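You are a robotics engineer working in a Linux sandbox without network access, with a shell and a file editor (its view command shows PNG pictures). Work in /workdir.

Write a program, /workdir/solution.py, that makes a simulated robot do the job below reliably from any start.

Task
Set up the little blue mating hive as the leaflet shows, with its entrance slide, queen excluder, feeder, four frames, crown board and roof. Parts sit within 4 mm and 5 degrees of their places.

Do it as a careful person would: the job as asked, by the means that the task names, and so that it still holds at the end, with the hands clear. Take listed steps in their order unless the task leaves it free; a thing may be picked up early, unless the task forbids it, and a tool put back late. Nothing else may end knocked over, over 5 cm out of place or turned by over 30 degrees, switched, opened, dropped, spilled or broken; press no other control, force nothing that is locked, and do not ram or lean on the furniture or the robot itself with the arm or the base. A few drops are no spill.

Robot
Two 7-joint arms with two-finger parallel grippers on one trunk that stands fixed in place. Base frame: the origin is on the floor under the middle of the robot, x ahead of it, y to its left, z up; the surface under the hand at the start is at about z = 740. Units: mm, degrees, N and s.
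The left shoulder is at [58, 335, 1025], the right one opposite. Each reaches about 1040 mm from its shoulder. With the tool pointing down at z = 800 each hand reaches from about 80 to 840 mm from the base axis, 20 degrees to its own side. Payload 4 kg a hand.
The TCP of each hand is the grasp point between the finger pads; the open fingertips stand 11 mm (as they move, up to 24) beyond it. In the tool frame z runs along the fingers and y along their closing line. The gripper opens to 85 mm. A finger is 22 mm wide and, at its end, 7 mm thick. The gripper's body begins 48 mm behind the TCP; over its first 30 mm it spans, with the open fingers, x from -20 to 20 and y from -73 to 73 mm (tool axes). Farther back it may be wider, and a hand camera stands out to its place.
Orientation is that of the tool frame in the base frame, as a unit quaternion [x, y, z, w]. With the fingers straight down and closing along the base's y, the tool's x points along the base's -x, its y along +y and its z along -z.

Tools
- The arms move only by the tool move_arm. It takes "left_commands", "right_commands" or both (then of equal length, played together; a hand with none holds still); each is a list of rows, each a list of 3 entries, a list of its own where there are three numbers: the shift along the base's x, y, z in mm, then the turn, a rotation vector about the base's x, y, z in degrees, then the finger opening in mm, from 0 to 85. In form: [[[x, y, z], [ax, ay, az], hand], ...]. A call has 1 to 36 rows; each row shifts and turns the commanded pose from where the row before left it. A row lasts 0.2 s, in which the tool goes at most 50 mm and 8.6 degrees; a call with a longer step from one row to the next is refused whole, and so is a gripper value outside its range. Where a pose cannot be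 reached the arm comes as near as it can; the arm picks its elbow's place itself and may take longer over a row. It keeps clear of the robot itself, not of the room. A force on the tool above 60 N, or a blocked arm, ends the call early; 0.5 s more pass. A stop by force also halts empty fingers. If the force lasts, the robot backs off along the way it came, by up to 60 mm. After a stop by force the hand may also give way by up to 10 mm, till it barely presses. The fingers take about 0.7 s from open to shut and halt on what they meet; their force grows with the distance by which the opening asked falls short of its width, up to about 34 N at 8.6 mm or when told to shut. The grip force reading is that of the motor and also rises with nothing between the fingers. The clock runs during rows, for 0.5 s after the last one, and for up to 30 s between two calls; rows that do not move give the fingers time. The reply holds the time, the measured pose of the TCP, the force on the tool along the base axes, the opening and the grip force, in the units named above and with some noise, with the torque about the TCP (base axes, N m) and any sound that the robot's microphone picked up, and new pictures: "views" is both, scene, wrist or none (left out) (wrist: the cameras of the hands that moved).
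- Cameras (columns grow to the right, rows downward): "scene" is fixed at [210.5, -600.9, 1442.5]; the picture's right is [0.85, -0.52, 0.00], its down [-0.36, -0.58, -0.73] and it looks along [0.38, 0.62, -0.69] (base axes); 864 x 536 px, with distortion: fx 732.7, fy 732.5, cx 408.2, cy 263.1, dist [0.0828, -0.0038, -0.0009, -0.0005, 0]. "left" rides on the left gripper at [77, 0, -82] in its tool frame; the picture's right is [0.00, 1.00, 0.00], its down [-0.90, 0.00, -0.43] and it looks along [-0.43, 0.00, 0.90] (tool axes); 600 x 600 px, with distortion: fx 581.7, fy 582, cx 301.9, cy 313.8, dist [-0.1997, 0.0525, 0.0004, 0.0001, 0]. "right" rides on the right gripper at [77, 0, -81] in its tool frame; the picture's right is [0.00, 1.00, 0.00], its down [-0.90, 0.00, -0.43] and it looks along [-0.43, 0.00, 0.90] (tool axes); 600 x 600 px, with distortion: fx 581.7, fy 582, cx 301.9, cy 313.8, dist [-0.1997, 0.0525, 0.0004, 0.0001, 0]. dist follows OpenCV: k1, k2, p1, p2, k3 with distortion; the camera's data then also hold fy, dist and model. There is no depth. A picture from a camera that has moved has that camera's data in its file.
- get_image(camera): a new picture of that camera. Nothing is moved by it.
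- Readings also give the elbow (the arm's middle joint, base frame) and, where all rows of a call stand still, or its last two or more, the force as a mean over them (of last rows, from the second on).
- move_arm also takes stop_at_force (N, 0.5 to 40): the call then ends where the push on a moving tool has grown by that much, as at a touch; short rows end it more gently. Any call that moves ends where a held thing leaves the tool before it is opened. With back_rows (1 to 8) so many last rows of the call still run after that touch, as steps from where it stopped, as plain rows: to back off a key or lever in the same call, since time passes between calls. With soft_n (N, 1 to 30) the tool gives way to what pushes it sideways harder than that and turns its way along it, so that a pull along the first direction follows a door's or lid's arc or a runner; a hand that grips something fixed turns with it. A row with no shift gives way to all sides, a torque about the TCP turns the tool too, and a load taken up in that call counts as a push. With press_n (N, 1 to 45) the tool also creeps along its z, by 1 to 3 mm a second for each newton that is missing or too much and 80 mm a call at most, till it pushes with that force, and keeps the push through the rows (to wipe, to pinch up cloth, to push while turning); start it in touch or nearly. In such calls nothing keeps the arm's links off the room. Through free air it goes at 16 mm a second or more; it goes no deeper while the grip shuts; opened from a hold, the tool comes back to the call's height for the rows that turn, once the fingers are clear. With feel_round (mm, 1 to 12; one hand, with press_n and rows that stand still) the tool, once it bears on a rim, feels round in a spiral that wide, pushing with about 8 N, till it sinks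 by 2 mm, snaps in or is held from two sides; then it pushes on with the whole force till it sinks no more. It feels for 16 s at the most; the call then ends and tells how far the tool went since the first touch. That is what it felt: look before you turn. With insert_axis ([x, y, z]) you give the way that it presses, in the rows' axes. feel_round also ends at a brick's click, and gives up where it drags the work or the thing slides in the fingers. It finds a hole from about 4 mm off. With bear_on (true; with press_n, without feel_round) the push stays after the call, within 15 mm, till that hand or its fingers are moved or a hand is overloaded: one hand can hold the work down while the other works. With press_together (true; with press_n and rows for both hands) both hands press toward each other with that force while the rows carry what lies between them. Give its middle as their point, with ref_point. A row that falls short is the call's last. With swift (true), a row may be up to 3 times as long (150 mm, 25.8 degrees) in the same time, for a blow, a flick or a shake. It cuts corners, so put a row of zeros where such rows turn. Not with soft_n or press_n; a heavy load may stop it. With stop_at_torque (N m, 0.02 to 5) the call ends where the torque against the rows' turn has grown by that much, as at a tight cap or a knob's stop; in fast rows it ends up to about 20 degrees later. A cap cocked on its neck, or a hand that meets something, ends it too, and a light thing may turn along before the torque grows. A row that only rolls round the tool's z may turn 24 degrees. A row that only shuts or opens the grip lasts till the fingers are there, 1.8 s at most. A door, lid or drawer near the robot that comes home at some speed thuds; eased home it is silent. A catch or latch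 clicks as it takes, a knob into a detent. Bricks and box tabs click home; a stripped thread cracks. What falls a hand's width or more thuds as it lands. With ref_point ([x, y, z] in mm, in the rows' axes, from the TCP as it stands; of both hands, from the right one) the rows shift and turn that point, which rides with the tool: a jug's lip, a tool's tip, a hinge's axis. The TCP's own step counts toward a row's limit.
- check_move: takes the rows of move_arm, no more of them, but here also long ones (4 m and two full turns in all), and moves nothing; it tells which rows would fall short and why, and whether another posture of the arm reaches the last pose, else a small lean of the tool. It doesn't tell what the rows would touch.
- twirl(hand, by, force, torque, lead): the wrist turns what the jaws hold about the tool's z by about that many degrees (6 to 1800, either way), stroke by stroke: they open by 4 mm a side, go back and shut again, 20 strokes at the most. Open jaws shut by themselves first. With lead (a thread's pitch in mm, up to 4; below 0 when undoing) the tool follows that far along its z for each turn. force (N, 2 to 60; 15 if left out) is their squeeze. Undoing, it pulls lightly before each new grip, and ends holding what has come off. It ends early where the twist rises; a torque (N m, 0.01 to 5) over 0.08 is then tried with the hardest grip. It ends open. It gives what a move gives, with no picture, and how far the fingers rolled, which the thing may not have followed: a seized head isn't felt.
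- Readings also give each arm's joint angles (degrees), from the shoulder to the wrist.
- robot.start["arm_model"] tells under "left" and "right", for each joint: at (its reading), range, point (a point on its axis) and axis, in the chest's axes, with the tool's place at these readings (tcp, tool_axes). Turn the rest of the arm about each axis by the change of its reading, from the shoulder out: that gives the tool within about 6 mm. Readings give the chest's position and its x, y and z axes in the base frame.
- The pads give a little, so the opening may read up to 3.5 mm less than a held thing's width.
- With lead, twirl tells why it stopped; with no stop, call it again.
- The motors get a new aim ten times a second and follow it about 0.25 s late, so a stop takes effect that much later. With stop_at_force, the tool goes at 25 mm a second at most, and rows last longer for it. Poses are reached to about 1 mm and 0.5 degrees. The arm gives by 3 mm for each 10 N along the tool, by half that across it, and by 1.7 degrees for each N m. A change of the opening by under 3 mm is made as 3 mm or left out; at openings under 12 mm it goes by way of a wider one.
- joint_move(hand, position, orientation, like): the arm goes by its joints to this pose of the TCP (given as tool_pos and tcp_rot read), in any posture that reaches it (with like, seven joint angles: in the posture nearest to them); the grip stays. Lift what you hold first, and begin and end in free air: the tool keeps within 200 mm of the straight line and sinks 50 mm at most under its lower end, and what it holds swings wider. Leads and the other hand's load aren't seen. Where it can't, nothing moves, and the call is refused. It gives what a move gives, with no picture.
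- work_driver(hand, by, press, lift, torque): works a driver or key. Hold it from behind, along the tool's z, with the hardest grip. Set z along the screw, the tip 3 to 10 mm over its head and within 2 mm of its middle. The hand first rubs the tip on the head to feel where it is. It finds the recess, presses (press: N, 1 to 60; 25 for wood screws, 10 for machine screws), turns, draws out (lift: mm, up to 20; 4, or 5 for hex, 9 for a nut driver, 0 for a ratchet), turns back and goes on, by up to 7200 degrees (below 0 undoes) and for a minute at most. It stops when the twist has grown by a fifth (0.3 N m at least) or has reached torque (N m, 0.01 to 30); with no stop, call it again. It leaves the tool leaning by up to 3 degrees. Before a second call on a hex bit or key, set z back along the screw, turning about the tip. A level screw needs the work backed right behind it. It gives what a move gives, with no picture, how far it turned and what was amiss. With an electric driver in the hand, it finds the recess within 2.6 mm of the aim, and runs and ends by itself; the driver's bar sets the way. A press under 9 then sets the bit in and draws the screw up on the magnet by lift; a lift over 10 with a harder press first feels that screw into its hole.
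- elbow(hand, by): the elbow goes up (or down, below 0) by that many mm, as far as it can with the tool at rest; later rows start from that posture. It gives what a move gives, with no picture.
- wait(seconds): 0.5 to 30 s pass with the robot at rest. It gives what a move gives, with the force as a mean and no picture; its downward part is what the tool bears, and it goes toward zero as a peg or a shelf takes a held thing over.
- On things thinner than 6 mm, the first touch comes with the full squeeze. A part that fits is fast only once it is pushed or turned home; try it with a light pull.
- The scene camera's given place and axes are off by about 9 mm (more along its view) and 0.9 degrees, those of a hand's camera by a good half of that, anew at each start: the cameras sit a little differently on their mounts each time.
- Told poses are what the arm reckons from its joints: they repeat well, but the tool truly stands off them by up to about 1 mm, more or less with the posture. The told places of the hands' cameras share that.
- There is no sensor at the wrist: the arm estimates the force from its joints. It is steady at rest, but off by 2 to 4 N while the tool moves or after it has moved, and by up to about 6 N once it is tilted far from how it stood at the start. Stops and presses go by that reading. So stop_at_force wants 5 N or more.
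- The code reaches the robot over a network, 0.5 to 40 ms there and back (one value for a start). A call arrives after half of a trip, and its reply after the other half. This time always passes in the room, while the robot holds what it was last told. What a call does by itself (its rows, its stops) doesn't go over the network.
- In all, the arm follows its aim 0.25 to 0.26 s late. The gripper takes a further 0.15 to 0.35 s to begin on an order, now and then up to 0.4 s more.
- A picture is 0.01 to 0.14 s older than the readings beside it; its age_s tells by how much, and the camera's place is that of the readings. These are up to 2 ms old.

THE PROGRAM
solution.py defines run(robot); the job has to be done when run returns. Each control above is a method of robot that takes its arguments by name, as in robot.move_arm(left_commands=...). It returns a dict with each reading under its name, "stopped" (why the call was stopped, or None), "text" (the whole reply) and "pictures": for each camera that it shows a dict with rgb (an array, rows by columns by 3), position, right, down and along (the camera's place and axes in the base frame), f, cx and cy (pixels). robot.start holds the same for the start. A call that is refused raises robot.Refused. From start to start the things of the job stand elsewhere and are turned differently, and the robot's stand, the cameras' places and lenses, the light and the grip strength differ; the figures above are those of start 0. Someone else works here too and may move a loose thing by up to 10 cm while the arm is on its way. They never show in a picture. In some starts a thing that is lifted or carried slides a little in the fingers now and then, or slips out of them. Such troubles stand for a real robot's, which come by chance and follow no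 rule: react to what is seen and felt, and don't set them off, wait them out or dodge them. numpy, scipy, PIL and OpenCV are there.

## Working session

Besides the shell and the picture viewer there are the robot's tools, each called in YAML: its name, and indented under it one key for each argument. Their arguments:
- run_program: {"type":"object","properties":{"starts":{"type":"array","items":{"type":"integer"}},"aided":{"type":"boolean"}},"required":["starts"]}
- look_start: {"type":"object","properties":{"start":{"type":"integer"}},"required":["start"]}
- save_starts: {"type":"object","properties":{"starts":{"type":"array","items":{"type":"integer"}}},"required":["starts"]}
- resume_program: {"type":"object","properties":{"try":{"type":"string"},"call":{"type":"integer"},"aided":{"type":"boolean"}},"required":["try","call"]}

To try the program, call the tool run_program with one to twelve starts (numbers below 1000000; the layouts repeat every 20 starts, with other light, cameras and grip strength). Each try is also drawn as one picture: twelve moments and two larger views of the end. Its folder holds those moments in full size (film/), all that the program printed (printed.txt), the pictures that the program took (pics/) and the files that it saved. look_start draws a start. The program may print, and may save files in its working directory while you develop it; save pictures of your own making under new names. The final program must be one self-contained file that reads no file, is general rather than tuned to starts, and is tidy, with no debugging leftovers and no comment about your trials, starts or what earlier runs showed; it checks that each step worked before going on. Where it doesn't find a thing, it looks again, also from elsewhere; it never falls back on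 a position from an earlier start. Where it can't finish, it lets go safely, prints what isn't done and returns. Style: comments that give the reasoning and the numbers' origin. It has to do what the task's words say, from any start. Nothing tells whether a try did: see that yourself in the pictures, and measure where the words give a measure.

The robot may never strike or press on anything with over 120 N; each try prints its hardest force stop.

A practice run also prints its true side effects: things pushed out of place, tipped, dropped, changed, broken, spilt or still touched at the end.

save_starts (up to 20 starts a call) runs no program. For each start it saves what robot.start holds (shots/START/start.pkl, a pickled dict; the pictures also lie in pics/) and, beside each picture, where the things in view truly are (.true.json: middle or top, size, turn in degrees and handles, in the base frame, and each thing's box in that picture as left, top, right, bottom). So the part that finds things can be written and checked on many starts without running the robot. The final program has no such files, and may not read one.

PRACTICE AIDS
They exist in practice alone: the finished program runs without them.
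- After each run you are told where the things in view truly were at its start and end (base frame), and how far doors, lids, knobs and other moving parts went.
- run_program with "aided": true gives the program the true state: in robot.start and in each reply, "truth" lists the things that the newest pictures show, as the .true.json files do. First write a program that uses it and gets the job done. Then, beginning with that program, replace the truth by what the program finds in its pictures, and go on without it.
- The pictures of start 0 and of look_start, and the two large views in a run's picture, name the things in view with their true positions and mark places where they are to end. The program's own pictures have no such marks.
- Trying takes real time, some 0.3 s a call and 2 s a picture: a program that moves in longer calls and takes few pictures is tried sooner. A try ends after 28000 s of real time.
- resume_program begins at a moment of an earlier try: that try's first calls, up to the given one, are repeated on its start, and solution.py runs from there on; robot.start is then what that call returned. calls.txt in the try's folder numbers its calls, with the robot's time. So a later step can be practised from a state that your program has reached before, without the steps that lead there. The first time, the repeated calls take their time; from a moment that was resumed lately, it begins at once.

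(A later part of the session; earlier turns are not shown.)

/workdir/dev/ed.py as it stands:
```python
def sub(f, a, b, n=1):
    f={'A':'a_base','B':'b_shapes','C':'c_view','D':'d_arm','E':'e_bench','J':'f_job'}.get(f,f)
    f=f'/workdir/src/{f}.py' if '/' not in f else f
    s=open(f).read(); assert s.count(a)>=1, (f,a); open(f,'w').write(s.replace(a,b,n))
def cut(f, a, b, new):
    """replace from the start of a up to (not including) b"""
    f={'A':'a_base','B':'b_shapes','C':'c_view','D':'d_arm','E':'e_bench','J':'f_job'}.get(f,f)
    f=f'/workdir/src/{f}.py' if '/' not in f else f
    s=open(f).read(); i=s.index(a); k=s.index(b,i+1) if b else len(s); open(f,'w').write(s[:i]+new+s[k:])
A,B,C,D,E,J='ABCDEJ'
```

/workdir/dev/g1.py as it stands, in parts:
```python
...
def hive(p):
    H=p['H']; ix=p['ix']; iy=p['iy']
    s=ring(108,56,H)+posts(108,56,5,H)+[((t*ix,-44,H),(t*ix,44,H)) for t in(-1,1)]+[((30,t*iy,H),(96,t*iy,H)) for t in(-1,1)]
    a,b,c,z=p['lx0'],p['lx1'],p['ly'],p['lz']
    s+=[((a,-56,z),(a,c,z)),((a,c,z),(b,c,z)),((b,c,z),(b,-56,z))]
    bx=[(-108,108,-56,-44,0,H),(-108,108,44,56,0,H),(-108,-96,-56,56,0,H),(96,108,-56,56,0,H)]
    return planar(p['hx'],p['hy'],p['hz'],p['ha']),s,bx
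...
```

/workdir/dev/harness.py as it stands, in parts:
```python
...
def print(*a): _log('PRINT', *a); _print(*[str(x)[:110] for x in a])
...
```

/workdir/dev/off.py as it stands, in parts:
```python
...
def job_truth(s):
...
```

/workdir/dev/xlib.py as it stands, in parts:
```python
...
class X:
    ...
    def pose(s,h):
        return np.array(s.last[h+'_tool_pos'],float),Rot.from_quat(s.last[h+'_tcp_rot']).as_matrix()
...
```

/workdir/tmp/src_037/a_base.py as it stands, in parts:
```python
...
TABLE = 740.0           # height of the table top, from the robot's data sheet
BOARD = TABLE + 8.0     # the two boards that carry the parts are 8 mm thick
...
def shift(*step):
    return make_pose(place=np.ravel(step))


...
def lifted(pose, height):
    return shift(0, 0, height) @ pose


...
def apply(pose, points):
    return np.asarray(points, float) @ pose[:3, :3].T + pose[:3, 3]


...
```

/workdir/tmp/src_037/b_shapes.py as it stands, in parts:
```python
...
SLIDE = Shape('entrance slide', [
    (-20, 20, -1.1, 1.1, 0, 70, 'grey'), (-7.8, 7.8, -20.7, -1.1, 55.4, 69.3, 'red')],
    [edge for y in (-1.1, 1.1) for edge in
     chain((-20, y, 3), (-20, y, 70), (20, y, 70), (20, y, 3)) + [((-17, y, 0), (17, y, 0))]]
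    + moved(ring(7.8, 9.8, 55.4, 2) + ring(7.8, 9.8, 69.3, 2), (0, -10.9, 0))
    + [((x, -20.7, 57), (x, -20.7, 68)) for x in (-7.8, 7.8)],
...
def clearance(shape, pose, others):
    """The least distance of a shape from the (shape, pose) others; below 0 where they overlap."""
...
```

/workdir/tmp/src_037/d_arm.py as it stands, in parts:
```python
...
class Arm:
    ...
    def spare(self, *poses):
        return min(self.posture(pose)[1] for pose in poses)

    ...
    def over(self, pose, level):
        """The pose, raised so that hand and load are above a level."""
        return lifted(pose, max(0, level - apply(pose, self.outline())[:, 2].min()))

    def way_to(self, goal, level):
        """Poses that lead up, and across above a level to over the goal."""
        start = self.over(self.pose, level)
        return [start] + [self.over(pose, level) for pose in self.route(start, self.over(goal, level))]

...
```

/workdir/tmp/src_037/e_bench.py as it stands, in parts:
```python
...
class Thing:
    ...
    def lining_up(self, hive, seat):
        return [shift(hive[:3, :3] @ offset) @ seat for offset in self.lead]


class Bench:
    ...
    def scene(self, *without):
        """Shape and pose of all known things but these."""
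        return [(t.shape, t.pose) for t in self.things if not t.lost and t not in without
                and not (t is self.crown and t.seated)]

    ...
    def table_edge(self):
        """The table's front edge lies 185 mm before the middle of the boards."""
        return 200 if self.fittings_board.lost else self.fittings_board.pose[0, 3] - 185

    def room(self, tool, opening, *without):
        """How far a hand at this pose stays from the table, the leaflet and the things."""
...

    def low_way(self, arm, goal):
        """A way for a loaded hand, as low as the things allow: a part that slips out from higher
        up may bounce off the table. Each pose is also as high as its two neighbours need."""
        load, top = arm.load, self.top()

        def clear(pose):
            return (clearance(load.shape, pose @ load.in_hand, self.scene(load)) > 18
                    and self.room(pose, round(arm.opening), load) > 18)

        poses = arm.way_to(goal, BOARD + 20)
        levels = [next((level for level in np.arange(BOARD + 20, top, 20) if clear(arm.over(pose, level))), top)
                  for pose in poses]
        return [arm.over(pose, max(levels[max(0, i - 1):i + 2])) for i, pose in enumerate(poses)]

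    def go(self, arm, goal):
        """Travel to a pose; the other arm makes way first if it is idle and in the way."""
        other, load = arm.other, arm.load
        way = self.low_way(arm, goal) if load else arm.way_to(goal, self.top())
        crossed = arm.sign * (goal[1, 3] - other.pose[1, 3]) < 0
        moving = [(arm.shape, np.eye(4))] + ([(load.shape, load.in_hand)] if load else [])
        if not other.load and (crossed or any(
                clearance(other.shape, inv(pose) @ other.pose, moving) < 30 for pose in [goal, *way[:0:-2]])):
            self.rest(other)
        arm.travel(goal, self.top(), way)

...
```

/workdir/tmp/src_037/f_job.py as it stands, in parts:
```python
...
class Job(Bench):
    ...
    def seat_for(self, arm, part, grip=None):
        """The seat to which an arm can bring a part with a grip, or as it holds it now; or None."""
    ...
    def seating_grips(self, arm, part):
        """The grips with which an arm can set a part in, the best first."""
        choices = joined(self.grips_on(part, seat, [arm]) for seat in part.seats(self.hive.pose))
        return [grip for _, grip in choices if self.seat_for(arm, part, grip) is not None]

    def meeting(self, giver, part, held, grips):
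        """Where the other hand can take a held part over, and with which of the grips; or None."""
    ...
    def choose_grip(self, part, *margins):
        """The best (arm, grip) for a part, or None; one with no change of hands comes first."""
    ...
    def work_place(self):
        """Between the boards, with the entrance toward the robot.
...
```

```bash
cd /workdir && cat src/b_shapes.py
```

```text
# ---------------------------------------------------------------- the things

def wire(boxes, spacing):
    """Points along the twelve edges of each box."""
    points = []
    for box, axis in itertools.product(boxes, range(3)):
        spans = list(box)
        spans[axis] = np.linspace(*box[axis], 2 + int(np.ptp(box[axis]) / spacing))
        points += itertools.product(*spans)
    return np.unique(points, axis=0)


class Shape:
    """A rigid thing: boxes (x0, x1, y0, y1, z0, z1, colour) and the edges that show well.

    The origin is under the middle of the thing as it stands in the hive. A search for it starts
    from the mark, a point that shows within halo pixels of the given paint from most sides.
    An edge is given by its ends; a rounded edge also by the outward directions of its two sides.
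    All sizes were measured by fitting these models to calibrated pictures.
    """

    def __init__(self, name, boxes, edges, mark, paint, halo=3, spacing=8.0):
        self.name, self.mark, self.paint, self.halo = name, np.array(mark, float), paint, halo
        self.boxes = np.array([box[:6] for box in boxes], float).reshape(-1, 3, 2)
        self.box_colours = np.array([box[6] for box in boxes])
        self.corners, self.wire = wire(self.boxes, np.inf), wire(self.boxes, spacing / 2)
        self.bounds = np.c_[self.corners.min(0), self.corners.max(0)][None]
        self.middle = self.bounds[0].mean(1)
        rows = []
        for edge in edges:
            a, b, *sides = np.array([*edge, 0 * X, 0 * X][:4])
            count = max(2, int(norm(b - a) / 3))
            rows += [(point, unit(b - a), *sides) for point in np.linspace(a, b, count + 2)[1:-1]]
        self.edge_points, self.edge_ways, *self.edge_sides = np.moveaxis(rows, 1, 0)
        skin, colours = [], []
        for box, colour in zip(self.boxes, self.box_colours):
            cells = [np.linspace(lo, hi, 2 * int(np.ceil((hi - lo) / spacing)) + 1)[1::2]
                     for lo, hi in box]
            for axis, side in itertools.product(range(3), range(2)):
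                face = list(itertools.product(*cells[:axis], [box[axis, side]], *cells[axis + 1:]))
                outside = np.array(face) + np.eye(3)[axis] * (side - 0.5)
                face = np.array(face)[box_distance(outside, self.boxes) > 0]
                skin += list(face)
                colours += [colour] * len(face)
        self.skin, self.colours = np.array(skin), np.array(colours)

    def showing(self, eye, pick=slice(None)):
        """Which edge points show. A rounded edge shows only where just one side faces the eye."""
        points = self.edge_points[pick]
        one, two = (((eye - points) * side[pick]).sum(-1) for side in self.edge_sides)
        return np.where(one == 0, ~hidden(eye, points, self.boxes), one * two < 0)

    def resting(self, down, level):
        """A pose on a level surface in which this direction of the shape points down."""
        pose = inv(tool_pose((0, 0, 0), -np.asarray(down), (1, 0.01, 0.02)))
        return shift(0, 0, level - apply(pose, self.corners)[:, 2].min()) @ pose

    def rolled(self, pose, angle):
        """The pose turned about the shape's middle, in the plane of a frame or of the excluder."""
        return pose @ shift(self.middle) @ turn(X, angle) @ shift(-self.middle)

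    def stable_sides(self):
        """The outward directions of the sides on which the shape can lie."""
        hull, centre, sides = ConvexHull(self.corners), self.skin.mean(0), []
        for *down, depth in hull.equations:
            foot = centre - (np.dot(down, centre) + depth) * np.array(down)
            if (hull.equations @ np.r_[foot, 1]).max() < 1e-3 and all(
                    np.dot(down, other) < 0.99 for other in sides):
                sides.append(np.array(down))
        return sides


def ring(a, b, z, corner=0.0):
    """The sides of the level rectangle +-a by +-b, without its rounded corners."""
    return ([((corner - a, s * b, z), (a - corner, s * b, z)) for s in (-1, 1)]
            + [((s * a, corner - b, z), (s * a, b - corner, z)) for s in (-1, 1)])


def posts(a, b, low, high):
    return [((s * a, t * b, low), (s * a, t * b, high)) for s in (-1, 1) for t in (-1, 1)]


def chain(*points):
    return list(zip(points, points[1:]))


def circle(x, radius, z, sides):
    angles = np.linspace(0, 2 * np.pi, sides + 1)
    return chain(*[(x + radius * np.cos(a), radius * np.sin(a), z) for a in angles])


def moved(edges, step):
    return list(np.array(edges, float) + step)


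# Hive: x runs toward the feeder's end. The entrance, with its landing board and the two rails
# for the slide, is in the wall at -y. On each end wall stands a peg for the crown board.
RIM = 112.0
HIVE_OUTSIDE = [
    (-108, 108, -56, -55, 0, RIM - 1, 'blue'), (-108, 108, 55, 56, 0, RIM - 1, 'blue'),
    (-108, -107, -56, 56, 0, RIM - 1, 'blue'), (107, 108, -56, 56, 0, RIM - 1, 'blue'),
    (-80, -10, -78, -56, 0, 12, 'yellow'),
    (-70.9, -60, -62.3, -56, 12, 52.7, ''), (-30.3, -19.4, -62.3, -56, 12, 52.7, '')]
HIVE_OUTLINE = (ring(108, 56, RIM) + posts(108, 56, 10, RIM)
                + chain((-80, -56, 12), (-80, -78, 12), (-10, -78, 12), (-10, -56, 12))
                + [((x, -62.3, 18), (x, -62.3, 50)) for x in (-70.9, -60, -30.3, -19.4)]
                + [((x, -62.3, 52.7), (x + 6, -62.3, 52.7)) for x in (-66, -30.3)])
HIVE = Shape('hive', HIVE_OUTSIDE + [
    (-108, 108, -55.9, -44, 0, RIM, 'wood'), (-108, 108, 44, 55.9, 0, RIM, 'wood'),
    (-107.9, -96, -55, 55, 0, RIM, 'wood'), (96, 107.9, -55, 55, 0, RIM, 'wood'),
    (-96, 96, -44, 44, 0, 12, 'wood'),
    (-103.5, -98.5, -2.5, 2.5, RIM, RIM + 10, ''), (98.5, 103.5, -2.5, 2.5, RIM, RIM + 10, '')],
    HIVE_OUTLINE + [((x, -44, RIM), (x, 44, RIM)) for x in (-96, 96)]
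    + [((48, y, RIM), (96, y, RIM)) for y in (-44, 44)]
    + [((x, y, 20), (x, y, 105)) for x in (34.3, 46.3) for y in (-39, 39)],
    (0, 0, 60), 'wood', spacing=16)

CROWN_EDGES = (ring(108, 56, 6) + circle(0, 11, 22, 12)
               + circle(-101, 3.8, 6, 6) + circle(101, 3.8, 6, 6))
CROWN = Shape('crown board', [(-108, 108, -56, 56, 0, 6, 'wood'), (-10, 10, -10, 10, 6, 23, 'wood')],
              CROWN_EDGES + ring(108, 56, 0), (0, 0, 6), 'wood', spacing=16)
COVERED_HIVE = Shape('hive', HIVE_OUTSIDE + [
    (-107, 107, -55, 55, 0, RIM, ''), (-108, 108, -56, 56, RIM, RIM + 6, 'wood'),
    (-10, 10, -10, 10, RIM + 6, RIM + 23, 'wood')],
    HIVE_OUTLINE + moved(CROWN_EDGES, (0, 0, RIM)), (0, 0, RIM + 6), 'wood', spacing=16)

# Slide: a thin plate with clipped lower corners; the red tab points to -y.
SLIDE = Shape('entrance slide', [
    (-20, 20, -1.1, 1.1, 0, 70, 'grey'), (-7.8, 7.8, -20.7, -1.1, 55.4, 69.3, 'red')],
    [edge for y in (-1.1, 1.1) for edge in
     chain((-20, y, 3), (-20, y, 70), (20, y, 70), (20, y, 3)) + [((-17, y, 0), (17, y, 0))]]
    + moved(ring(7.8, 9.8, 55.4, 2) + ring(7.8, 9.8, 69.3, 2), (0, -10.9, 0))
    + [((x, -20.7, 57), (x, -20.7, 68)) for x in (-7.8, 7.8)],
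    (0, -11, 62.5), 'red', halo=25, spacing=6)

# Excluder: a solid border, wider at the top, round a field of slots.
EXCLUDER = Shape('queen excluder', [
    (-1.5, 1.5, -43, 43, 83, 97, 'yellow'), (-1.5, 1.5, -43, 43, 0, 8, 'yellow'),
    (-1.5, 1.5, -43, -36, 8, 83, 'yellow'), (-1.5, 1.5, 36, 43, 8, 83, 'yellow'),
    (-1.5, 1.5, -36, 36, 8, 83, '')],
    ring(1.5, 43, 97) + ring(1.5, 43, 0) + posts(1.5, 43, 0, 97), (0, 0, 93), 'yellow', halo=7)

# Feeder: a slightly tapered tub with a 10 mm bar across its mouth. Its lip and corners are rounded.
FEEDER_OUTLINE = [(a, b, Z, unit(np.add(a, b) * (1, 1, 0))) for a, b in ring(23.3, 42.2, 95.7, 5)]
for angle in range(0, 360, 30):
    first, out, last = (turn(Z, angle + more)[:3, 0] for more in (0, 15, 30))
    FEEDER_OUTLINE.append((np.sign(out) * (15.7, 35, 0) + 5.3 * out + 4 * Z,
                           np.sign(out) * (18, 37.1, 0) + 5.3 * out + 92 * Z, first - Z / 40, last - Z / 40))
FEEDER = Shape('feeder', [
    (-22.8, -21, -38, 38, 50, 96, 'green'), (21, 22.8, -38, 38, 50, 96, 'green'),
    (-19, 19, -42, -40, 50, 96, 'green'), (-19, 19, 40, 42, 50, 96, 'green'),
    (-21, 21, -5, 5, 66, 95.5, 'green'), (-20.8, 20.8, -40.1, 40.1, 0, 50, 'green')],
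    FEEDER_OUTLINE + ring(20.7, 39.7, 96, 5) + ring(20.8, 40.1, 1, 5)
    + [((-19, y, 95.5), (19, y, 95.5)) for y in (-5, 5)], (0, 0, 93), 'green', halo=7)

FRAME = Shape('frame', [
    (-8, 8, -50, 50, 80, 89, 'wood'), (-6, 6, -38, -31, 0, 80, 'wood'),
    (-6, 6, 31, 38, 0, 80, 'wood'), (-6, 6, -31, 31, 0, 6, 'wood'),
    (-1, 1, -31, 31, 6, 80, 'wood')],
    ring(8, 50, 89, 1) + ring(8, 50, 80, 1) + posts(6, 38, 2, 78) + ring(6, 38, 0, 1),
    (0, 0, 85), 'wood')

ROOF = Shape('roof', [
    (-121.5, 121.5, -69.5, 69.5, 43, 46, 'grey'), (-118, 118, -66, 66, 0, 43, 'blue'),
    (-40, 40, -10, 10, 46, 66, 'wood')],
    ring(121.3, 69.4, 46.2) + ring(118, 66, 0) + posts(118, 66, 1, 42) + ring(39.5, 9.7, 66, 2),
    (0, 0, 60), 'wood', spacing=16)

# The boards lie with their x along the row of frames. The fittings board carries the slide's
# stand and the racks of the four frames and the excluder.
RACKS = [shift(x, 65, 8) for x in (-105, -55, -5, 45, 105)]
PARTS_BOARD = Shape('parts board', [(-140, 140, -145, 145, 0, 8, 'any')],
                    ring(140, 145, 8), (0, 0, 8), 'any', spacing=40)
FITTINGS_BOARD = Shape('fittings board', [
    (-140, 140, -145, 145, 0, 8, 'any'), (45, 95, -83, -67, 8, 36, '')]
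    + [(rack[0, 3] - 12, rack[0, 3] + 12, 38, 92, 8, 28, '') for rack in RACKS],
    ring(140, 145, 8) + moved(ring(24.7, 7.8, 36), (70, -75, 0)), (0, 0, 8), 'any', spacing=20)


# ---------------------------------------------------------------- the hand and its grips

def fingertip(opening):
    """How far the fingertips stand beyond the TCP; they swing forward as they shut."""
    return float(np.interp(opening, (0, 15, 30, 45, 60, 72, 85),
                           (23.5, 23.8, 23.2, 21.5, 18.7, 15.5, 11)))


class Hand:
    """The hand's shape in its tool frame: body, camera and wrist, pads and finger links."""

    def __init__(self, opening):
        half, tip = opening / 2, fingertip(opening)
        body = np.reshape([(-20, 20, -45, 45, -80, -48), (-40, 40, -45, 45, -150, -80),
                           (40, 100, -25, 25, -125, -68), (-48, 100, -48, 48, -230, -150),
                           (-48, 48, -48, 48, -350, -230)], (-1, 3, 2))
        # The outer link runs from behind the pad to a knuckle that stands out even when shut.
        knuckle = np.interp(opening, (0, 85), (-58, -80))
        link = np.linspace((half + 31, tip - 45), (63 + opening / 8, knuckle), 4)
        pieces = [(11, half, half + 7, tip - 38, tip), (11, half + 7, half + 12.5, tip - 36, tip - 7),
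                  (14, half + 1, half + 18, tip - 48, tip - 35), (20, half * 0.6, half + 12, -80, tip - 43),
                  (14, half, link[-1, 0], knuckle - 16, knuckle)]
        pieces += [(14, half, max(a[0], b[0]), b[1], a[1]) for a, b in zip(link, link[1:])]
        self.fingers = np.array([((-x, x), sorted((side * near, side * far)), (low, high))
                                 for side in (-1, 1) for x, near, far, low, high in pieces])
        self.boxes = np.r_[body, self.fingers]
        self.corners = wire(self.boxes, np.inf)
        self.wire = np.r_[wire(body, 25), wire(self.fingers, 6)]


hand_shape = functools.lru_cache()(Hand)


def clearance(shape, pose, others):
    """The least distance of a shape from the (shape, pose) others; below 0 where they overlap."""
    least = np.inf
    for other, other_pose in others:
        for a, b, a_in_b in ((shape, other, inv(other_pose) @ pose),
                             (other, shape, inv(pose) @ other_pose)):
            points = apply(a_in_b, a.wire)
            near = ((points > b.corners.min(0) - 50) & (points < b.corners.max(0) + 50)).all(1)
            if near.any():
                least = min(least, box_distance(points[near], b.boxes).min())
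    return least


# The tool's pose in the thing's frame, the width that it pinches, the opening with which it
# comes near, and a cost that ranks the grips.
Grip = collections.namedtuple('Grip', 'tool width opening cost')


def pinches(spot, closing, toward, width, opening, depths, swing, cost=0.0):
    """Grips whose fingertips go one of the depths past a spot.

    The fingers point toward it, or up to swing degrees off that about their closing line; the
    camera may be on either side. Straight and deep is best.
    """
    grips = []
    for angle, depth, side in itertools.product(range(-swing, swing + 1, 10), depths, (-1, 1)):
        along = turn(closing, angle)[:3, :3] @ unit(toward)
        tool = tool_pose(spot + along * (depth - fingertip(width)), along, side * np.cross(closing, along))
        grips.append(Grip(tool, width, opening, cost + abs(angle) / 2 + 2 * (max(depths) - depth)))
    return grips


def joined(lists):
    return list(itertools.chain(*lists))


# First the grip that each part is made for, then grips for a part that lies in some other way.
GRIPS = {
    HIVE: joined(pinches((0, y, RIM), Y, -Z, 12, 40, (30,), 20) for y in (-50, 50)),
    SLIDE: pinches((0, -16, 60), X, (0, 0.57, -0.82), 16, 32, (7, 12), 20)
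    + pinches((0, -11, 62), X, (0, 0.97, -0.26), 16, 32, (0, 3, 6), 20, 15)
    + joined(pinches((0, y, 62.3), Z, way, 14, 30, (0, 3, 6), 30, 30) for y, way in ((-11, Y), (-14, X), (-14, -X)))
    + joined(pinches((0, 0, z), X, -Y, 40, 50, (3, 6, 9, 12, 15), 60, abs(z - 32) / 2)
             for z in (14, 22, 32, 44, 54, 64))
    + joined(pinches((0, 0, z), (1, skew, 0), (skew, -1, 0), 40, 48, (7, 10), 40, 15 + z / 4)
             for z in (36, 46, 58) for skew in (-0.17, 0.17))
    + joined(pinches((20 * s, 0, z), Y, -s * X, 2.2, opening, (13, 20), 40, abs(z - 24) / 2 + 20 - opening)
             for s in (-1, 1) for z in (12, 24, 36) for opening in (20, 12))
    + joined(pinches((20 * s, 0, 35), Z, -s * X, 70, 80, (6, 12), 50, 40) for s in (-1, 1))
    + pinches((0, 0, 35), Z, -Y, 70, 80, (4, 8), 20, 40),
    EXCLUDER: pinches((0, 0, 97), X, -Z, 3, 26, (12, 30), 30)
    + joined(pinches(EXCLUDER.middle - reach * way + aside * np.cross(X, way), X, way, 3, 20, (10, 18), 40,
                     30 + abs(aside) / 2)
             for way, reach in ((Y, 43), (-Y, 43), (Z, 48.5), (-Z, 48.5)) for aside in (0, -20, 20, -36, 36))
    + joined(pinches((1.5 * s, 0, z), Y, -s * X, 86, 85, (0.3,), 0, 70 + abs(z - 48))
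             for s in (-1, 1) for z in (48, 33, 63, 18, 78)),
    FEEDER: pinches((0, 0, 95.5), Y, -Z, 10, 32, (12, 19, 26), 50)
    + joined(pinches(FEEDER.middle - reach * way, X, way, 44, 66, (28,), 20, 30)
             for way, reach in ((Y, 42), (-Y, 42), (Z, 48)))
    + joined(pinches((21 * s, 0, z), Y, -s * X, 81, 85, (20,), 20, 60 - z) for s in (-1, 1) for z in (18, 28)),
    FRAME: pinches((0, 0, 89), X, -Z, 16, 38, (6.5, 12), 30) + pinches((0, 0, 89), X, -Z, 16, 23, (5.5,), 0, 20)
    + joined(pinches((0, y, 89), X, -Z, 16, 30, (6.5, 12), 20, 12 + abs(y) / 2) for y in (-20, 20, -40, 40))
    + joined(pinches((0, 0, z), Y, way, 76, 85, (2, 5), 30, 30) for way in (X, -X) for z in (20, 42))
    + joined(pinches(FRAME.middle - reach * way + aside * np.cross(X, way), X, way, 12, 32, (12,), 30,
                     30 + abs(aside) / 2)
             for way, reach in ((Y, 38), (-Y, 38), (Z, 44.5)) for aside in (0, -22, 22)),
    CROWN: pinches((0, 0, 23), X, -Z, 22, 50, (11, 15), 20)
    + pinches((0, 0, 23), Y, -Z, 22, 50, (11, 15), 20, 15)
    + joined(pinches((0, 56 * s, 3), Z, -s * Y, 6, 26, (20,), 30, 30) for s in (-1, 1)),
    ROOF: pinches((0, 0, 66), Y, -Z, 20, 50, (13, 18), 40)}
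```

```bash
cd /workdir && for r in 037_start1 037_start11 034_start105; do echo == $r; grep -n -m12 -E "shut_on|FORCED|meeting|hand_over|set_in" runs/$r/log.txt | cut -c1-200; done; sed -n 1,5p runs/037_start1/moves.txt | cut -c1-220; cat dev/t31.py | head -80
```

```text
== 037_start1
22:[51 174s] shut_on hive opening 12.1 F[-0.5 -0.7  1.1] 0.0cpu
24:[64 205s] meeting None 0.0cpu
25:[64 205s] meeting None 0.0cpu
26:[64 205s] meeting (513.8 -269.2 857.1 y177.5 l40.4) grip[0] w16 at [  0.  -20.3  76.2] z[0.0, 0.26, -0.97] 0.5cpu
29:[75 220s] shut_on entrance slide opening 40.0 F[-0.6  1.3  0.2] 0.0cpu
30:[76 222s] meeting (513.8 -269.2 857.1 y177.5 l40.4) grip[0] w16 at [  0.  -20.3  76.2] z[0.0, 0.26, -0.97] 0.5cpu
33:[90 248s] shut_on entrance slide opening 16.0 F[ 1.9  2.5 -0.7] 0.0cpu
35:[96 264s] FORCED DROP entrance slide (468.7 58.1 872.5 y-24.1 l19.9) hive (540.8 100.9 740.0 y-90.5 l0.0)
== 037_start11
21:[50 142s] shut_on hive opening 11.9 F[ 1.   0.4 -0.2] 0.0cpu
23:[62 165s] meeting None 0.0cpu
24:[62 165s] meeting None 0.0cpu
25:[62 165s] meeting None 0.0cpu
26:[62 165s] meeting None 0.0cpu
27:[62 165s] meeting None 0.0cpu
28:[62 165s] meeting None 0.0cpu
29:[62 165s] meeting None 0.0cpu
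30:[62 165s] meeting None 0.0cpu
31:[62 165s] meeting None 0.0cpu
32:[62 165s] meeting None 0.0cpu
33:[62 165s] meeting None 0.0cpu
== 034_start105
20:[48 134s] shut_on hive opening 12.0 F[-0.4 -0.2  0. ] 0.0cpu
22:[60 160s] meeting None 0.0cpu
23:[60 160s] meeting None 0.0cpu
24:[60 160s] meeting None 0.0cpu
25:[60 160s] meeting None 0.0cpu
26:[60 160s] meeting None 0.0cpu
27:[60 160s] meeting None 0.0cpu
28:[60 160s] meeting None 0.0cpu
29:[60 160s] meeting None 0.0cpu
30:[60 160s] meeting None 0.0cpu
31:[60 160s] meeting None 0.0cpu
32:[60 160s] meeting None 0.0cpu
1 t5.5 left [ 399.4  470.1 1049.9] J[-22, 9, 1, 96, 0, 75, 22] dJ1 F[ 2.1 -1.6 -0.3] open 85.2 jaw 85.0 ['rest', 'travel', '_move']  
2 t11.8 right [ 535.1  -16.7 1122.4] J[21, 18, -17, 77, 8, 61, -5] dJ17 F[-1.2  0.4  1.2] open 85.2 jaw 85.0 ['go', 'travel', '_move']  
      err [ 1.1  0.4 -0.7] 0.1deg
4 t20.1 right [ 473.8  148.5 1037.1] J[34, 44, -39, 52, 29, 82, 95] dJ39 F[0.2 1.7 1.2] open 85.2 jaw 85.0 ['go', 'travel', '_move']  
      err [-0.4 -0.3 -0.6] 0.1deg
from off import *
import sys
for s in map(int,sys.argv[1:]):
  j=job_truth(s); j.hive.pose=j.work_place(); p=j.slide; out=f'{s} hive {j.hive.pose[:2,3]} board {j.fittings_board.pose[:2,3]}:'; t=time.time()
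  for k in range(4):
    c=j.choose_grip(p,4,1.5)
    if c:
        out+=f' {c[0].side} w{c[1].width} lean {tool_lean(p.pose@c[1].tool):.0f}'
        if j.seat_for(c[0],p,c[1]) is None:
            m=j.meeting(c[0],p,c[1],j.seating_grips(c[0].other,p)); out+=f' meet {apply(m[0],SLIDE.middle)-j.hive.pose[:3,3]}'
        break
    g=next(((a,g) for a,g in j.grips_on(p,p.pose,j.arms) if j.can_pick(a,p,g,1.5)),None)
    if g:
        a=g[0]; p.grip=g[1]; p.in_hand=inv(g[1].tool); a.load=p
        def go(arm,tool): p.pose=tool@p.in_hand
        j.go=go; j.put_down=lambda arm: None; j.set_aside(a); a.load=None; p.pose=lifted(p.pose,-10)
        out+=f' aside w{g[1].width} to {apply(p.pose,SLIDE.middle)-j.fittings_board.pose[:3,3]}'; continue
    r=j.choose_push(p,False)
    if not r: out+=' no push'; break
    w=(r[2]-r[1])[:3,3]; out+=f' push {w[:2].round()}'; p.pose=shift(w-4*unit(w))@p.pose
  out+=' |'
  for part in j.parts:
    if part is not j.slide:
        r=j.choose_grip(part,4,1.5)
        out+=' None' if not r else f' {r[0].side[0]}{tool_lean(part.pose@r[1].tool):.0f}'+(f'[y{apply(r[1].tool,(0,0,fingertip(r[1].width)))[1]:.0f} up{release_height(part,part.seats(j.hive.pose)[0]@r[1].tool,r[1].width):.1f}]' if part.shape in (FRAME,EXCLUDER) else '')+('H' if j.seat_for(r[0],part,r[1]) is None else '')
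    part.pose=part.seats(j.hive.pose)[0]; part.seated=True
    if part is j.crown: j.hive.shape=COVERED_HIVE
  print(out,f'{time.time()-t:.0f}s',flush=True)
```

```bash
cd /workdir && awk '$1>=75 && $1<=100' runs/037_start1/moves.txt | grep -v '^ ' | cut -c1-200; cat dev/off.py | head -60
```

```text
75 t220.5 right [ 438.5 -286.5  775. ] J[0, 42, -11, 107, 11, 45, -6] dJ11 F[-0.6  1.3  0.2] open 40.0 jaw 0 ['pinch', 'grip', '_move']  
76 t221.8 right [ 437.4 -286.7  805.2] J[-1, 38, -12, 106, 10, 49, -6] dJ12 F[-0.2  0.9 -0.3] open 40.0 jaw 0 ['fetch', 'take', '_move']  
77 t229.0 right [ 528.3 -266.3  891.4] J[-23, 53, -4, 82, -43, 85, -64] dJ4 F[-2.4  0.5  1.1] open 40.0 jaw 0 ['go', 'travel', '_move']  
78 t230.5 left [ 459.7    5.8 1065.3] J[17, 38, -54, 63, 34, 94, 64] dJ54 F[ 1.5 -0.8 -0.9] open 32.0 jaw 32 ['go', 'travel', '_move']  
79 t239.6 left [ 549.3 -171.4  973.5] J[24, 54, -2, 57, -55, 73, -104] dJ2 F[ 0.1  0.5 -1.4] open 32.0 jaw 32 ['go', 'travel', 'g']  
80 t240.7 left [ 548.6 -171.9  934.9] J[24, 56, -2, 60, -56, 69, -99] dJ2 F[ 2.3  0.  -1.5] open 32.0 jaw 32 ['go', 'travel', '_move']  
83 t241.5 left [ 548.7 -171.5  934. ] J[25, 56, -2, 60, -55, 70, -100] dJ2 F[ 1.3  1.4 -1.6] open 32.0 jaw 32 ['shut_on', 'settle', '_move']  
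84 t242.2 left [ 548.6 -171.6  935.2] J[25, 56, -2, 60, -55, 70, -100] dJ2 F[ 1.2  1.5 -1. ] open 32.0 jaw 32 ['shut_on', 'settle', '_move']  
85 t242.9 left [ 549.  -170.4  934.9] J[24, 56, -2, 59, -55, 71, -100] dJ2 F[ 1.4  1.  -2.1] open 32.0 jaw 32 ['shut_on', 'settle', '_move']  
86 t243.8 left [ 543.4 -185.4  923.4] J[26, 57, -2, 60, -55, 68, -100] dJ2 F[ 2.6  2.5 -0.3] open 32.0 jaw 32 ['g', 'shut_on', '_move']  
87 t244.6 left [ 542.2 -188.6  920.8] J[26, 57, -2, 60, -56, 68, -100] dJ2 F[ 2.5  2.9 -1.4] open 32.0 jaw 32 ['pinch', 'feel_to', '_move']  
88 t245.5 left [ 540.5 -195.   915.3] J[26, 58, -2, 59, -56, 67, -100] dJ2 F[ 4.3  2.3 -0.7] open 32.0 jaw 32 ['pinch', 'feel_to', '_move']  
89 t246.8 left [ 535.2 -208.8  904.1] J[28, 59, -3, 59, -56, 66, -99] dJ3 F[ 2.   3.  -1.5] open 32.0 jaw 32 ['pinch', 'feel_to', '_move']  
90 t247.9 left [ 535.1 -208.8  904. ] J[28, 59, -3, 59, -56, 66, -99] dJ3 F[ 1.9  2.5 -0.7] open 16.0 jaw 0 ['pinch', 'grip', '_move']  
91 t248.8 right [ 528.4 -266.3  891.9] J[-23, 53, -4, 82, -43, 85, -64] dJ4 F[-2.  -0.7  2.2] open 50.0 jaw 50 ['let_go', 'grip', '_move']  
92 t250.1 right [ 532.7 -287.5  904.9] J[-24, 53, -4, 79, -42, 88, -65] dJ4 F[-2.3  0.1  2.5] open 50.0 jaw 50 ['_letgo', 'let_go', '_move']  
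93 t251.0 right [ 539.1 -316.   922.7] J[-26, 53, -3, 74, -41, 93, -67] dJ3 F[-1.5 -0.3  1.3] open 50.0 jaw 50 ['_letgo', 'let_go', '_move']  
94 t252.1 right [ 548.9 -366.   955.1] J[-30, 54, -2, 65, -40, 102, -70] dJ2 F[-1.3 -0.2  2.5] open 50.0 jaw 50 ['fit', 'hand_over', '_move']  
95 t256.4 right [ 399.2 -470.9 1050.8] J[-34, 9, -13, 96, 2, 75, 20] dJ13 F[-1.5  1.2  0. ] open 50.0 jaw 50 ['rest', 'travel', '_move']  
96 t263.9 left [457.2  66.7 950. ] J[15, 23, -25, 99, 13, 49, 70] dJ25 F[ 2.5 -2.7 -1.4] open 16.0 jaw 0 ['go', 'travel', '_move']  
97 t266.6 left [451.8  85.6 949.9] J[12, 22, -25, 102, 12, 48, 72] dJ25 F[ 0.8  0.4 -1.4] open 0.0 jaw 0 ['set_in', 'go', 'travel']  
98 t267.7 left [451.7  85.6 949.9] J[12, 22, -25, 102, 12, 48, 72] dJ25 F[ 0.9  0.4 -1.4] open 16.0 jaw 16 ['recover', 'grip', '_move']  
99 t274.8 left [ 507.4  161.4 1056.2] J[28, 23, 12, 76, -5, 82, -74] dJ12 F[-0.5 -1.2 -3. ] open 85.2 jaw 85.0 ['go', 'travel', '_move']  
"""offline helpers: load logged views"""
import pickle, glob, json, time, sys, os
import numpy as np, cv2
_src=''.join(open(f).read() for f in sorted(glob.glob('/workdir/src/[a-z]_*.py')))
exec(compile(_src,'solution_src','exec'),globals())
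np.set_printoptions(precision=1, suppress=True, linewidth=200)
class FakeArm:
    def __init__(s,side): s.side=side; s.mount_error=np.eye(4); s.whites=[]; s.pose=np.eye(4); s.opening=85; s.other=s
    @property
    def shape(s): return hand_shape(round(s.opening))
class FakeRobot:
    def __init__(s,n=0): s.start=pickle.load(open(f'/workdir/shots/{n}/start.pkl','rb'))
def job_at(run,n):
    d=pickle.load(open(f'/workdir/runs/{run}/v{n:03d}.pkl','rb')); j=Job(FakeRobot())
    for t,p,s in zip(j.things,d['things'],d['seated']): t.pose=p; t.seated=s; t.lost=p is None
    for t,l in zip(j.things,d.get('lost',[])): t.lost=l
    a=j.left if d['side']=='left' else j.right
    a.pose=a.aim=d['pose']; a.opening=d['opening']; a.other.pose,a.other.opening=d['other']; a.other.aim=a.other.pose
    if j.crown.seated: j.hive.shape=COVERED_HIVE
    return j
def load(run,idx=None,arms=None,mount=False):
    arms=arms or {'left':FakeArm('left'),'right':FakeArm('right')}
    fs=sorted(glob.glob(f'/workdir/runs/{run}/v[0-9]*.pkl')); out=[]
    for i,f in enumerate(fs):
        if idx is not None and i not in idx: out.append(None); continue
        d=pickle.load(open(f,'rb')); a=arms[d['side']]; a.pose=d['pose']; a.opening=d['opening']
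        a.other=FakeArm('x'); a.other.pose,a.other.opening=d.get('other',(np.eye(4),85))
        if mount: a.mount_error=d['mount']; a.whites=list(d['whites'])[:-1]
        p=dict(d['pic']); p['rgb']=cv2.imdecode(p['rgb'],1)
        v=View(p,a); v.raw=p['rgb']; v.where=d['where']; v.things=d.get('things'); v.number=i; out.append(v)
    return out,arms
def truth(s):
    T={}
    for f in sorted(glob.glob(f'/workdir/shots/{s%20}/pics/*.true.json')):
        for t in json.load(open(f))['things']:
            T.setdefault(t['name'],[])
            if all(np.linalg.norm(np.subtract(t['centre'],o['centre']))>3 for o in T[t['name']]): T[t['name']].append(t)
    return T
def draw(v,things,k=1,col=(255,0,255)):
    im=cv2.resize(v.raw[...,::-1],None,fx=k,fy=k,interpolation=cv2.INTER_CUBIC).copy()
    for shape,pose in things:
        P=np.vstack([shape.edge_points+d*shape.edge_ways for d in (-1,0,1)])
        ok=~hidden(apply(inv(pose),v.camera[:3,3]),P,shape.boxes)
        for u in (v.project(apply(pose,P[ok]))+0.5)*k-0.5:
            if 0<=u[0]<im.shape[1]-1 and 0<=u[1]<im.shape[0]-1: im[int(u[1]+.5),int(u[0]+.5)]=col
    return im
def sheet(name,ims,cols,sc=1):
    ims=[cv2.resize(i,None,fx=sc,fy=sc,interpolation=cv2.INTER_AREA) if sc!=1 else i for i in ims]
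    while len(ims)%cols: ims.append(ims[0]*0)
    cv2.imwrite(f'/workdir/tmp/{name}.png',np.vstack([np.hstack(ims[i:i+cols]) for i in range(0,len(ims),cols)]))
def pr(p): return f'({p[0,3]:.1f} {p[1,3]:.1f} {p[2,3]:.1f} yaw {yaw_of(p):.1f} lean {lean_of(p):.1f})'
def paint_image(v):
    im=np.zeros(v.raw.shape,np.uint8)
    for n,c in dict(grey=(90,90,90),red=(0,0,255),wood=(40,110,190),yellow=(0,255,255),green=(0,200,0),blue=(255,80,0)).items(): im[v.paints[n]]=c
    return im
def job_truth(s):
    T=truth(s); j=Job(FakeRobot(s%20))
    def P(t,mid): return shift(t['centre'])@turn(Z,t['yaw'])@turn(X,t['tilt'])@shift(-np.array(mid))
    def F(t,z): return flat(*t['centre'][:2],z,t['yaw'])
    g=lambda n:T[n][0] if n in T else None
```

```bash
cd /workdir/dev && cat > t80.py <<'EOF'
from off import *
import sys
for s in map(int,sys.argv[1:]):
    j=job_truth(s); j.hive.pose=j.work_place(); p=j.slide
    c=j.choose_grip(p,4,1.5)
    if not c: print(s,'none'); continue
    arm,grip=c; out=f'{s} edge {j.table_edge():.0f} w{grip.width}'
    def hold(arm,grip,pose):
        p.pose=pose; p.grip=grip; p.in_hand=inv(grip.tool); arm.load=p; arm.other.load=None; arm.pose=pose@grip.tool; arm.opening=grip.width
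    hold(arm,grip,lifted(p.pose,30))
    def show(way,goal):
        return ' '.join(f'{apply(w@p.in_hand,SLIDE.middle)[2]-TABLE:.0f}/{apply(w@p.in_hand,SLIDE.middle)[0]-j.table_edge():.0f}' for w in way[::2]+[goal])
    if j.seat_for(arm,p,grip) is None:
        m,g=j.meeting(arm,p,grip,j.seating_grips(arm.other,p))
        out+='\n   to meet: '+show(j.low_way(arm,m@grip.tool),m@grip.tool)
        arm=arm.other; hold(arm,g,m)
    seat=j.seat_for(arm,p)
    goal=p.lining_up(j.hive.pose,seat)[0]@inv(p.in_hand)
    out+='\n   to seat: '+show(j.low_way(arm,goal),goal)+f'  room at goal {j.room(goal,16,p):.0f} load {clearance(SLIDE,goal@p.in_hand,j.scene(p)):.0f}'
    print(out,flush=True)
EOF
python3 t80.py $(seq 0 19)
```

```text
0 none
1 edge 371 w40
   to meet: 54/60 54/71 61/82 74/94 87/107 101/120 116/133 131/147 139/153
   to seat: 139/153 135/150 132/146 129/142 142/138 165/135 167/131 169/127 170/124 169/120 169/116 168/113 173/109 171/105 173/101 167/98 168/94 168/90 167/86 166/82 165/78 97/74 97/74  room at goal 34 load 25
2 edge 303 w2.2
   to meet: 140/98 145/99 149/100 153/101 157/103 160/104 162/104 164/105 165/105 165/104 164/103 122/101 120/99 116/96 112/92 113/88 117/84 106/80 108/75 110/73
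   to seat: 110/73 108/74 106/75 105/76 103/78 102/80 120/82 118/84 98/87 97/89 96/92 95/95 95/98 95/100 94/103 94/106 94/109 95/112 95/115 95/119 96/122 96/125 97/128 97/129  room at goal 34 load 25
3 edge 304 w40
   to meet: 72/142 72/141 73/141 54/140 59/139 63/139 67/138 72/137 77/136 82/135 87/134 93/133 99/133 105/132 111/131 117/131 124/130 131/130 138/129 141/129
   to seat: 141/129 136/132 165/135 166/138 167/141 167/143 166/145 143/147 160/147 162/147 164/146 166/145 168/143 169/140 170/138 169/135 168/133 99/131 97/129 97/129  room at goal 35 load 25
4 edge 357 w40
   to meet: 72/137 74/131 116/126 140/120 144/115 146/110 148/105 131/99 135/94 128/92
   to seat: 128/92 134/93 121/94 118/96 116/98 113/100 111/102 109/104 107/106 105/109 104/111 102/113 101/116 100/118 99/121 99/123 98/126 97/128 97/129  room at goal 34 load 25
5 edge 260 w40
   to meet: 132/160 134/159 137/158 140/156 62/155 126/153 130/152 135/150 119/147 122/145 93/142 96/140
   to seat: 96/140 147/143 167/146 166/149 95/153 96/157 97/159  room at goal 41 load 25
6 edge 310 w40
   to meet: 132/157 134/173 137/189 141/205 145/222 133/222
   to seat: 171/222 176/215 161/206 155/198 158/188 160/178 169/167 170/156 170/145 163/134 97/129  room at goal 34 load 25
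7 edge 353 w2.2
   to meet: 81/87 86/90 90/93 95/95 138/98 161/100 163/102 164/103 165/104 164/104 162/103 139/101 116/99 112/96 113/92 117/87 121/82 108/76 110/73
   to seat: 110/73 108/74 106/76 104/77 103/79 101/81 100/83 99/85 98/87 97/90 96/92 95/95 95/98 95/100 94/103 94/106 94/109 94/111 95/114 95/117 95/120 96/122 96/125 97/128 97/129  room at goal 34 load 25
8 edge 396 w40
   to meet: 72/91 72/96 72/100 59/104 66/108 72/112 80/115 87/118 95/122 102/125 110/127 118/130 122/132
   to seat: 122/132 121/129 138/126 142/123 165/121 167/118 169/116 170/113 169/111 168/109 167/106 172/104 170/102 165/100 167/98 168/96 168/94 168/92 166/90 97/89 97/88  room at goal 34 load 25
9 none
10 edge 469 w40
   to meet: 77/155 81/145 125/134 149/124 152/113 155/102 118/97
   to seat: 118/97 200/95 189/94 176/94 167/94 128/95 106/96 104/98 102/100 158/102 156/103 161/105 164/106 167/107 169/108 150/108 149/109 148/109 97/109 97/109 97/109  room at goal 41 load 25
11 none
12 edge 352 w40
   to meet: 72/78 72/84 73/89 73/93 75/97 137/100 139/103 141/106 144/108 146/109 129/110 131/111 104/111 110/111 114/112
   to seat: 114/112 111/113 108/115 106/118 104/120 102/123 101/125 100/128 99/131 98/134 98/137 97/140 97/143 97/146 97/149 97/152 97/155 97/158 97/159  room at goal 34 load 25
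13 edge 345 w40
   to meet: 132/151 132/148 113/145 73/142 133/140 134/137 135/134 136/131 137/128 138/124 139/120 141/115 143/110 105/104 107/99 108/93 98/87 100/84
   to seat: 100/84 99/84 116/84 122/85 106/87 92/89 91/92 91/95 90/98 90/101 91/105 91/109 92/113 93/117 94/121 96/125 97/129 97/129  room at goal 34 load 25
14 edge 402 w40
   to meet: 52/145 52/144 53/143 74/142 75/141 60/139 64/138 68/136 73/135 77/133 82/132 87/130 92/128 97/126 102/125 107/123 110/122
   to seat: 110/122 108/122 107/123 123/123 125/124 167/124 169/124 170/125 170/125 169/126 168/126 167/126 165/127 164/127 165/127 167/127 168/128 168/128 168/128 97/128 97/129 97/129 97/129 97/129  room at goal 34 load 25
15 edge 263 w40
   to meet: 72/91 77/100 83/110 89/121 95/135 86/142
   to seat: 86/142 100/141 103/140 106/140 86/139 87/139 109/138 149/137 148/137 167/136 166/135 164/135 165/134 167/133 168/133 168/132 168/131 167/131 95/130 96/129 97/129  room at goal 34 load 25
16 edge 260 w40
   to meet: 40/155 63/145 88/135 115/125 129/121
   to seat: 129/121 165/123 165/126 163/129 166/133 167/136 167/138 165/140 162/141 163/142 165/142 167/141 169/140 170/138 169/136 168/134 167/132 98/130 97/129  room at goal 35 load 25
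17 edge 228 w40
   to meet: 69/123 67/121 65/119 64/117 64/115 64/113 57/111 58/109 58/107 59/105 60/102 61/100 62/97 63/94 64/91 65/88 65/88
   to seat: 103/88 148/82 170/82 169/88 168/96 126/106 78/116 84/126 90/137 97/146 97/146  room at goal 35 load 25
18 edge 310 w40
   to meet: 57/141 81/136 85/130 109/125 132/120 136/115 139/110 142/105 124/100 109/95 118/90 118/90
   to seat: 146/90 145/95 126/101 106/107 106/113 106/119 160/123 161/126 163/129 166/130 168/131 169/131 170/130 149/130 99/129 98/129 97/129  room at goal 41 load 25
19 edge 422 w40
   to meet: 52/91 52/93 53/96 54/98 54/100 57/102 60/104 64/106 67/108 71/110 75/111 79/113 83/114 87/116 92/117 96/118 101/119 105/121 110/122 110/122
   to seat: 110/122 108/119 107/117 123/114 126/112 168/109 169/107 170/104 170/102 169/99 168/96 166/94 172/91 172/88 166/86 167/83 168/80 168/78 168/75 167/72 165/70 97/67 97/65  room at goal 34 load 25
```

```bash
cd /workdir/dev && cat > e80.py <<'EOF'
from ed import *
cut(E,'    def low_way(self, arm, goal):','    def go(self, arm, goal):','''    def low_way(self, arm, goal):
        """A way for a loaded hand, as low as the things allow: a part that slips out from higher
        up may bounce off the table. Each pose is also as high as its two neighbours need."""
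        load, top = arm.load, self.top()
        straight = arm.way_to(goal, BOARD + 20)

        def clear(pose):
            return (clearance(load.shape, pose @ load.in_hand, self.scene(load)) > 18
                    and self.room(pose, round(arm.opening), load) > 18)

        def bowed(bow):
            poses = [shift(-bow * np.sin(np.pi * i / (len(straight) - 1)) * X) @ pose
                     for i, pose in enumerate(straight)]
            levels = [next((level for level in np.arange(BOARD + 20, top, 20) if clear(arm.over(pose, level))), top)
                      for pose in poses]
            return [arm.over(pose, max(levels[max(0, i - 1):i + 2])) for i, pose in enumerate(poses)]

        # The slide need not pass over the hive's rim or the frames, if it can go round before them.
        ways = [(np.mean(way, axis=0)[2, 3] + bow / 4, way) for bow in range(0, 61 if load is self.slide else 1, 15)
                if arm.spare(*(way := bowed(bow))) > 5 or not bow]
        return min(ways, key=lambda w: w[0])[1]

''')
EOF
PYTHONPATH=. python3 e80.py && python3 t80.py $(seq 0 19)
```

```text
0 none
1 edge 371 w40
   to meet: 54/60 54/71 61/82 74/94 87/107 101/120 116/133 131/147 139/153
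   to seat: 139/153 135/141 132/128 129/116 126/104 123/94 121/84 118/75 170/68 169/61 112/56 110/53 108/50 107/49 105/49 104/51 103/53 101/56 100/60 99/64 98/69 97/74 97/74  room at goal 34 load 25
2 edge 303 w2.2
   to meet: 140/98 145/99 149/100 153/101 157/103 160/104 162/104 164/105 165/105 165/104 164/103 122/101 120/99 116/96 112/92 113/88 117/84 106/80 108/75 110/73
   to seat: 110/73 108/74 106/75 105/76 103/78 102/80 120/82 118/84 98/87 97/89 96/92 95/95 95/98 95/100 94/103 94/106 94/109 95/112 95/115 95/119 96/122 96/125 97/128 97/129  room at goal 34 load 25
3 edge 304 w40
   to meet: 72/142 72/141 73/141 54/140 59/139 63/139 67/138 72/137 77/136 82/135 87/134 93/133 99/133 105/132 111/131 117/131 124/130 131/130 138/129 141/129
   to seat: 141/129 136/127 145/125 166/123 167/122 167/120 166/119 163/118 160/118 119/117 117/117 146/117 148/117 110/117 107/119 104/120 102/123 99/126 97/129 97/129  room at goal 35 load 25
4 edge 357 w40
   to meet: 72/137 74/131 116/126 140/120 144/115 146/110 148/105 131/99 135/94 128/92
   to seat: 128/92 134/93 121/94 118/96 116/98 113/100 111/102 109/104 107/106 105/109 104/111 102/113 101/116 100/118 99/121 99/123 98/126 97/128 97/129  room at goal 34 load 25
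5 edge 260 w40
   to meet: 132/160 134/154 57/149 57/145 62/141 68/139 73/137 78/137 83/137 88/138 93/139 96/140
   to seat: 96/140 147/143 167/146 166/149 95/153 96/157 97/159  room at goal 41 load 25
6 edge 310 w40
   to meet: 132/157 74/130 87/129 141/163 145/222 133/222
   to seat: 171/222 156/195 141/170 155/147 158/130 160/118 107/112 103/112 100/117 98/125 97/129  room at goal 34 load 25
7 edge 353 w2.2
   to meet: 81/87 106/82 110/77 95/72 98/68 81/65 83/62 84/60 105/59 104/59 102/59 99/60 85/61 90/63 113/65 117/67 104/70 108/72 110/73
   to seat: 110/73 108/74 106/76 104/77 103/79 101/81 100/83 99/85 98/87 97/90 96/92 95/95 95/98 95/100 94/103 94/106 94/109 94/111 95/114 95/117 95/120 96/122 96/125 97/128 97/129  room at goal 34 load 25
8 edge 396 w40
   to meet: 72/91 72/96 72/100 59/104 66/108 72/112 80/115 87/118 95/122 102/125 110/127 118/130 122/132
   to seat: 122/132 121/119 119/107 117/96 115/85 114/75 112/66 110/59 109/53 107/49 106/46 105/45 103/46 102/48 101/51 100/56 99/62 98/69 98/76 97/84 97/88  room at goal 34 load 25
9 none
10 edge 469 w40
   to meet: 77/155 81/145 125/134 149/124 152/113 155/102 118/97
   to seat: 118/97 200/93 189/89 169/87 167/85 128/84 106/84 104/84 102/85 101/87 100/88 100/90 99/92 99/94 99/96 98/98 98/101 98/103 97/106 97/108 97/109  room at goal 41 load 25
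11 none
12 edge 352 w40
   to meet: 72/78 72/70 73/62 54/55 58/49 63/45 119/44 121/46 124/50 106/57 109/66 111/78 104/91 110/105 114/112
   to seat: 114/112 111/113 108/115 106/118 104/120 102/123 101/125 100/128 99/131 98/134 98/137 97/140 97/143 97/146 97/149 97/152 97/155 97/158 97/159  room at goal 34 load 25
13 edge 345 w40
   to meet: 112/151 112/137 73/123 73/110 73/98 74/88 75/80 76/73 69/68 72/64 76/63 80/63 83/64 87/67 91/71 95/76 98/81 100/84
   to seat: 100/84 99/84 116/84 122/85 106/87 92/89 91/92 91/95 90/98 90/101 91/105 91/109 92/113 93/117 94/121 96/125 97/129 97/129  room at goal 34 load 25
14 edge 402 w40
   to meet: 52/145 52/144 53/143 74/142 75/141 60/139 64/138 68/136 73/135 77/133 82/132 87/130 92/128 97/126 102/125 107/123 110/122
   to seat: 110/122 108/120 107/118 123/117 125/115 167/114 169/113 170/112 170/112 169/111 168/111 167/111 165/112 164/112 99/113 98/115 98/116 98/118 97/120 97/122 97/124 97/127 97/129 97/129  room at goal 34 load 25
15 edge 263 w40
   to meet: 72/91 77/100 83/110 89/121 95/135 86/142
   to seat: 86/142 100/139 103/136 106/133 86/130 87/128 129/126 169/124 168/122 167/121 166/120 164/120 165/120 167/120 92/121 93/122 94/123 94/125 95/127 96/128 97/129  room at goal 34 load 25
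16 edge 260 w40
   to meet: 40/155 63/145 88/135 115/125 129/121
   to seat: 129/121 165/118 165/116 163/114 166/113 167/112 167/112 165/112 162/112 107/112 106/112 105/113 104/114 103/116 102/118 100/121 99/124 98/127 97/129  room at goal 35 load 25
17 edge 228 w40
   to meet: 69/123 67/121 65/119 64/117 64/115 64/113 57/111 58/109 58/107 59/105 60/102 61/100 62/97 63/94 64/91 65/88 65/88
   to seat: 103/88 108/61 90/44 109/36 108/37 73/46 78/64 84/88 90/116 97/146 97/146  room at goal 35 load 25
18 edge 310 w40
   to meet: 57/141 61/117 85/95 89/77 68/63 76/55 84/53 92/56 101/64 109/76 118/90 118/90
   to seat: 118/90 145/89 126/89 106/90 106/91 106/93 106/95 106/97 106/99 106/101 105/104 104/107 102/111 101/115 99/120 98/126 97/129  room at goal 41 load 25
19 edge 422 w40
   to meet: 52/91 52/93 53/96 54/98 54/100 57/102 60/104 64/106 67/108 71/110 75/111 79/113 83/114 87/116 92/117 96/118 101/119 105/121 110/122 110/122
   to seat: 110/122 108/111 107/99 106/89 105/79 128/69 129/61 170/53 170/46 169/41 168/37 100/34 99/32 99/32 98/32 98/34 98/37 98/41 97/46 97/51 97/56 97/62 97/65  room at goal 34 load 25
```

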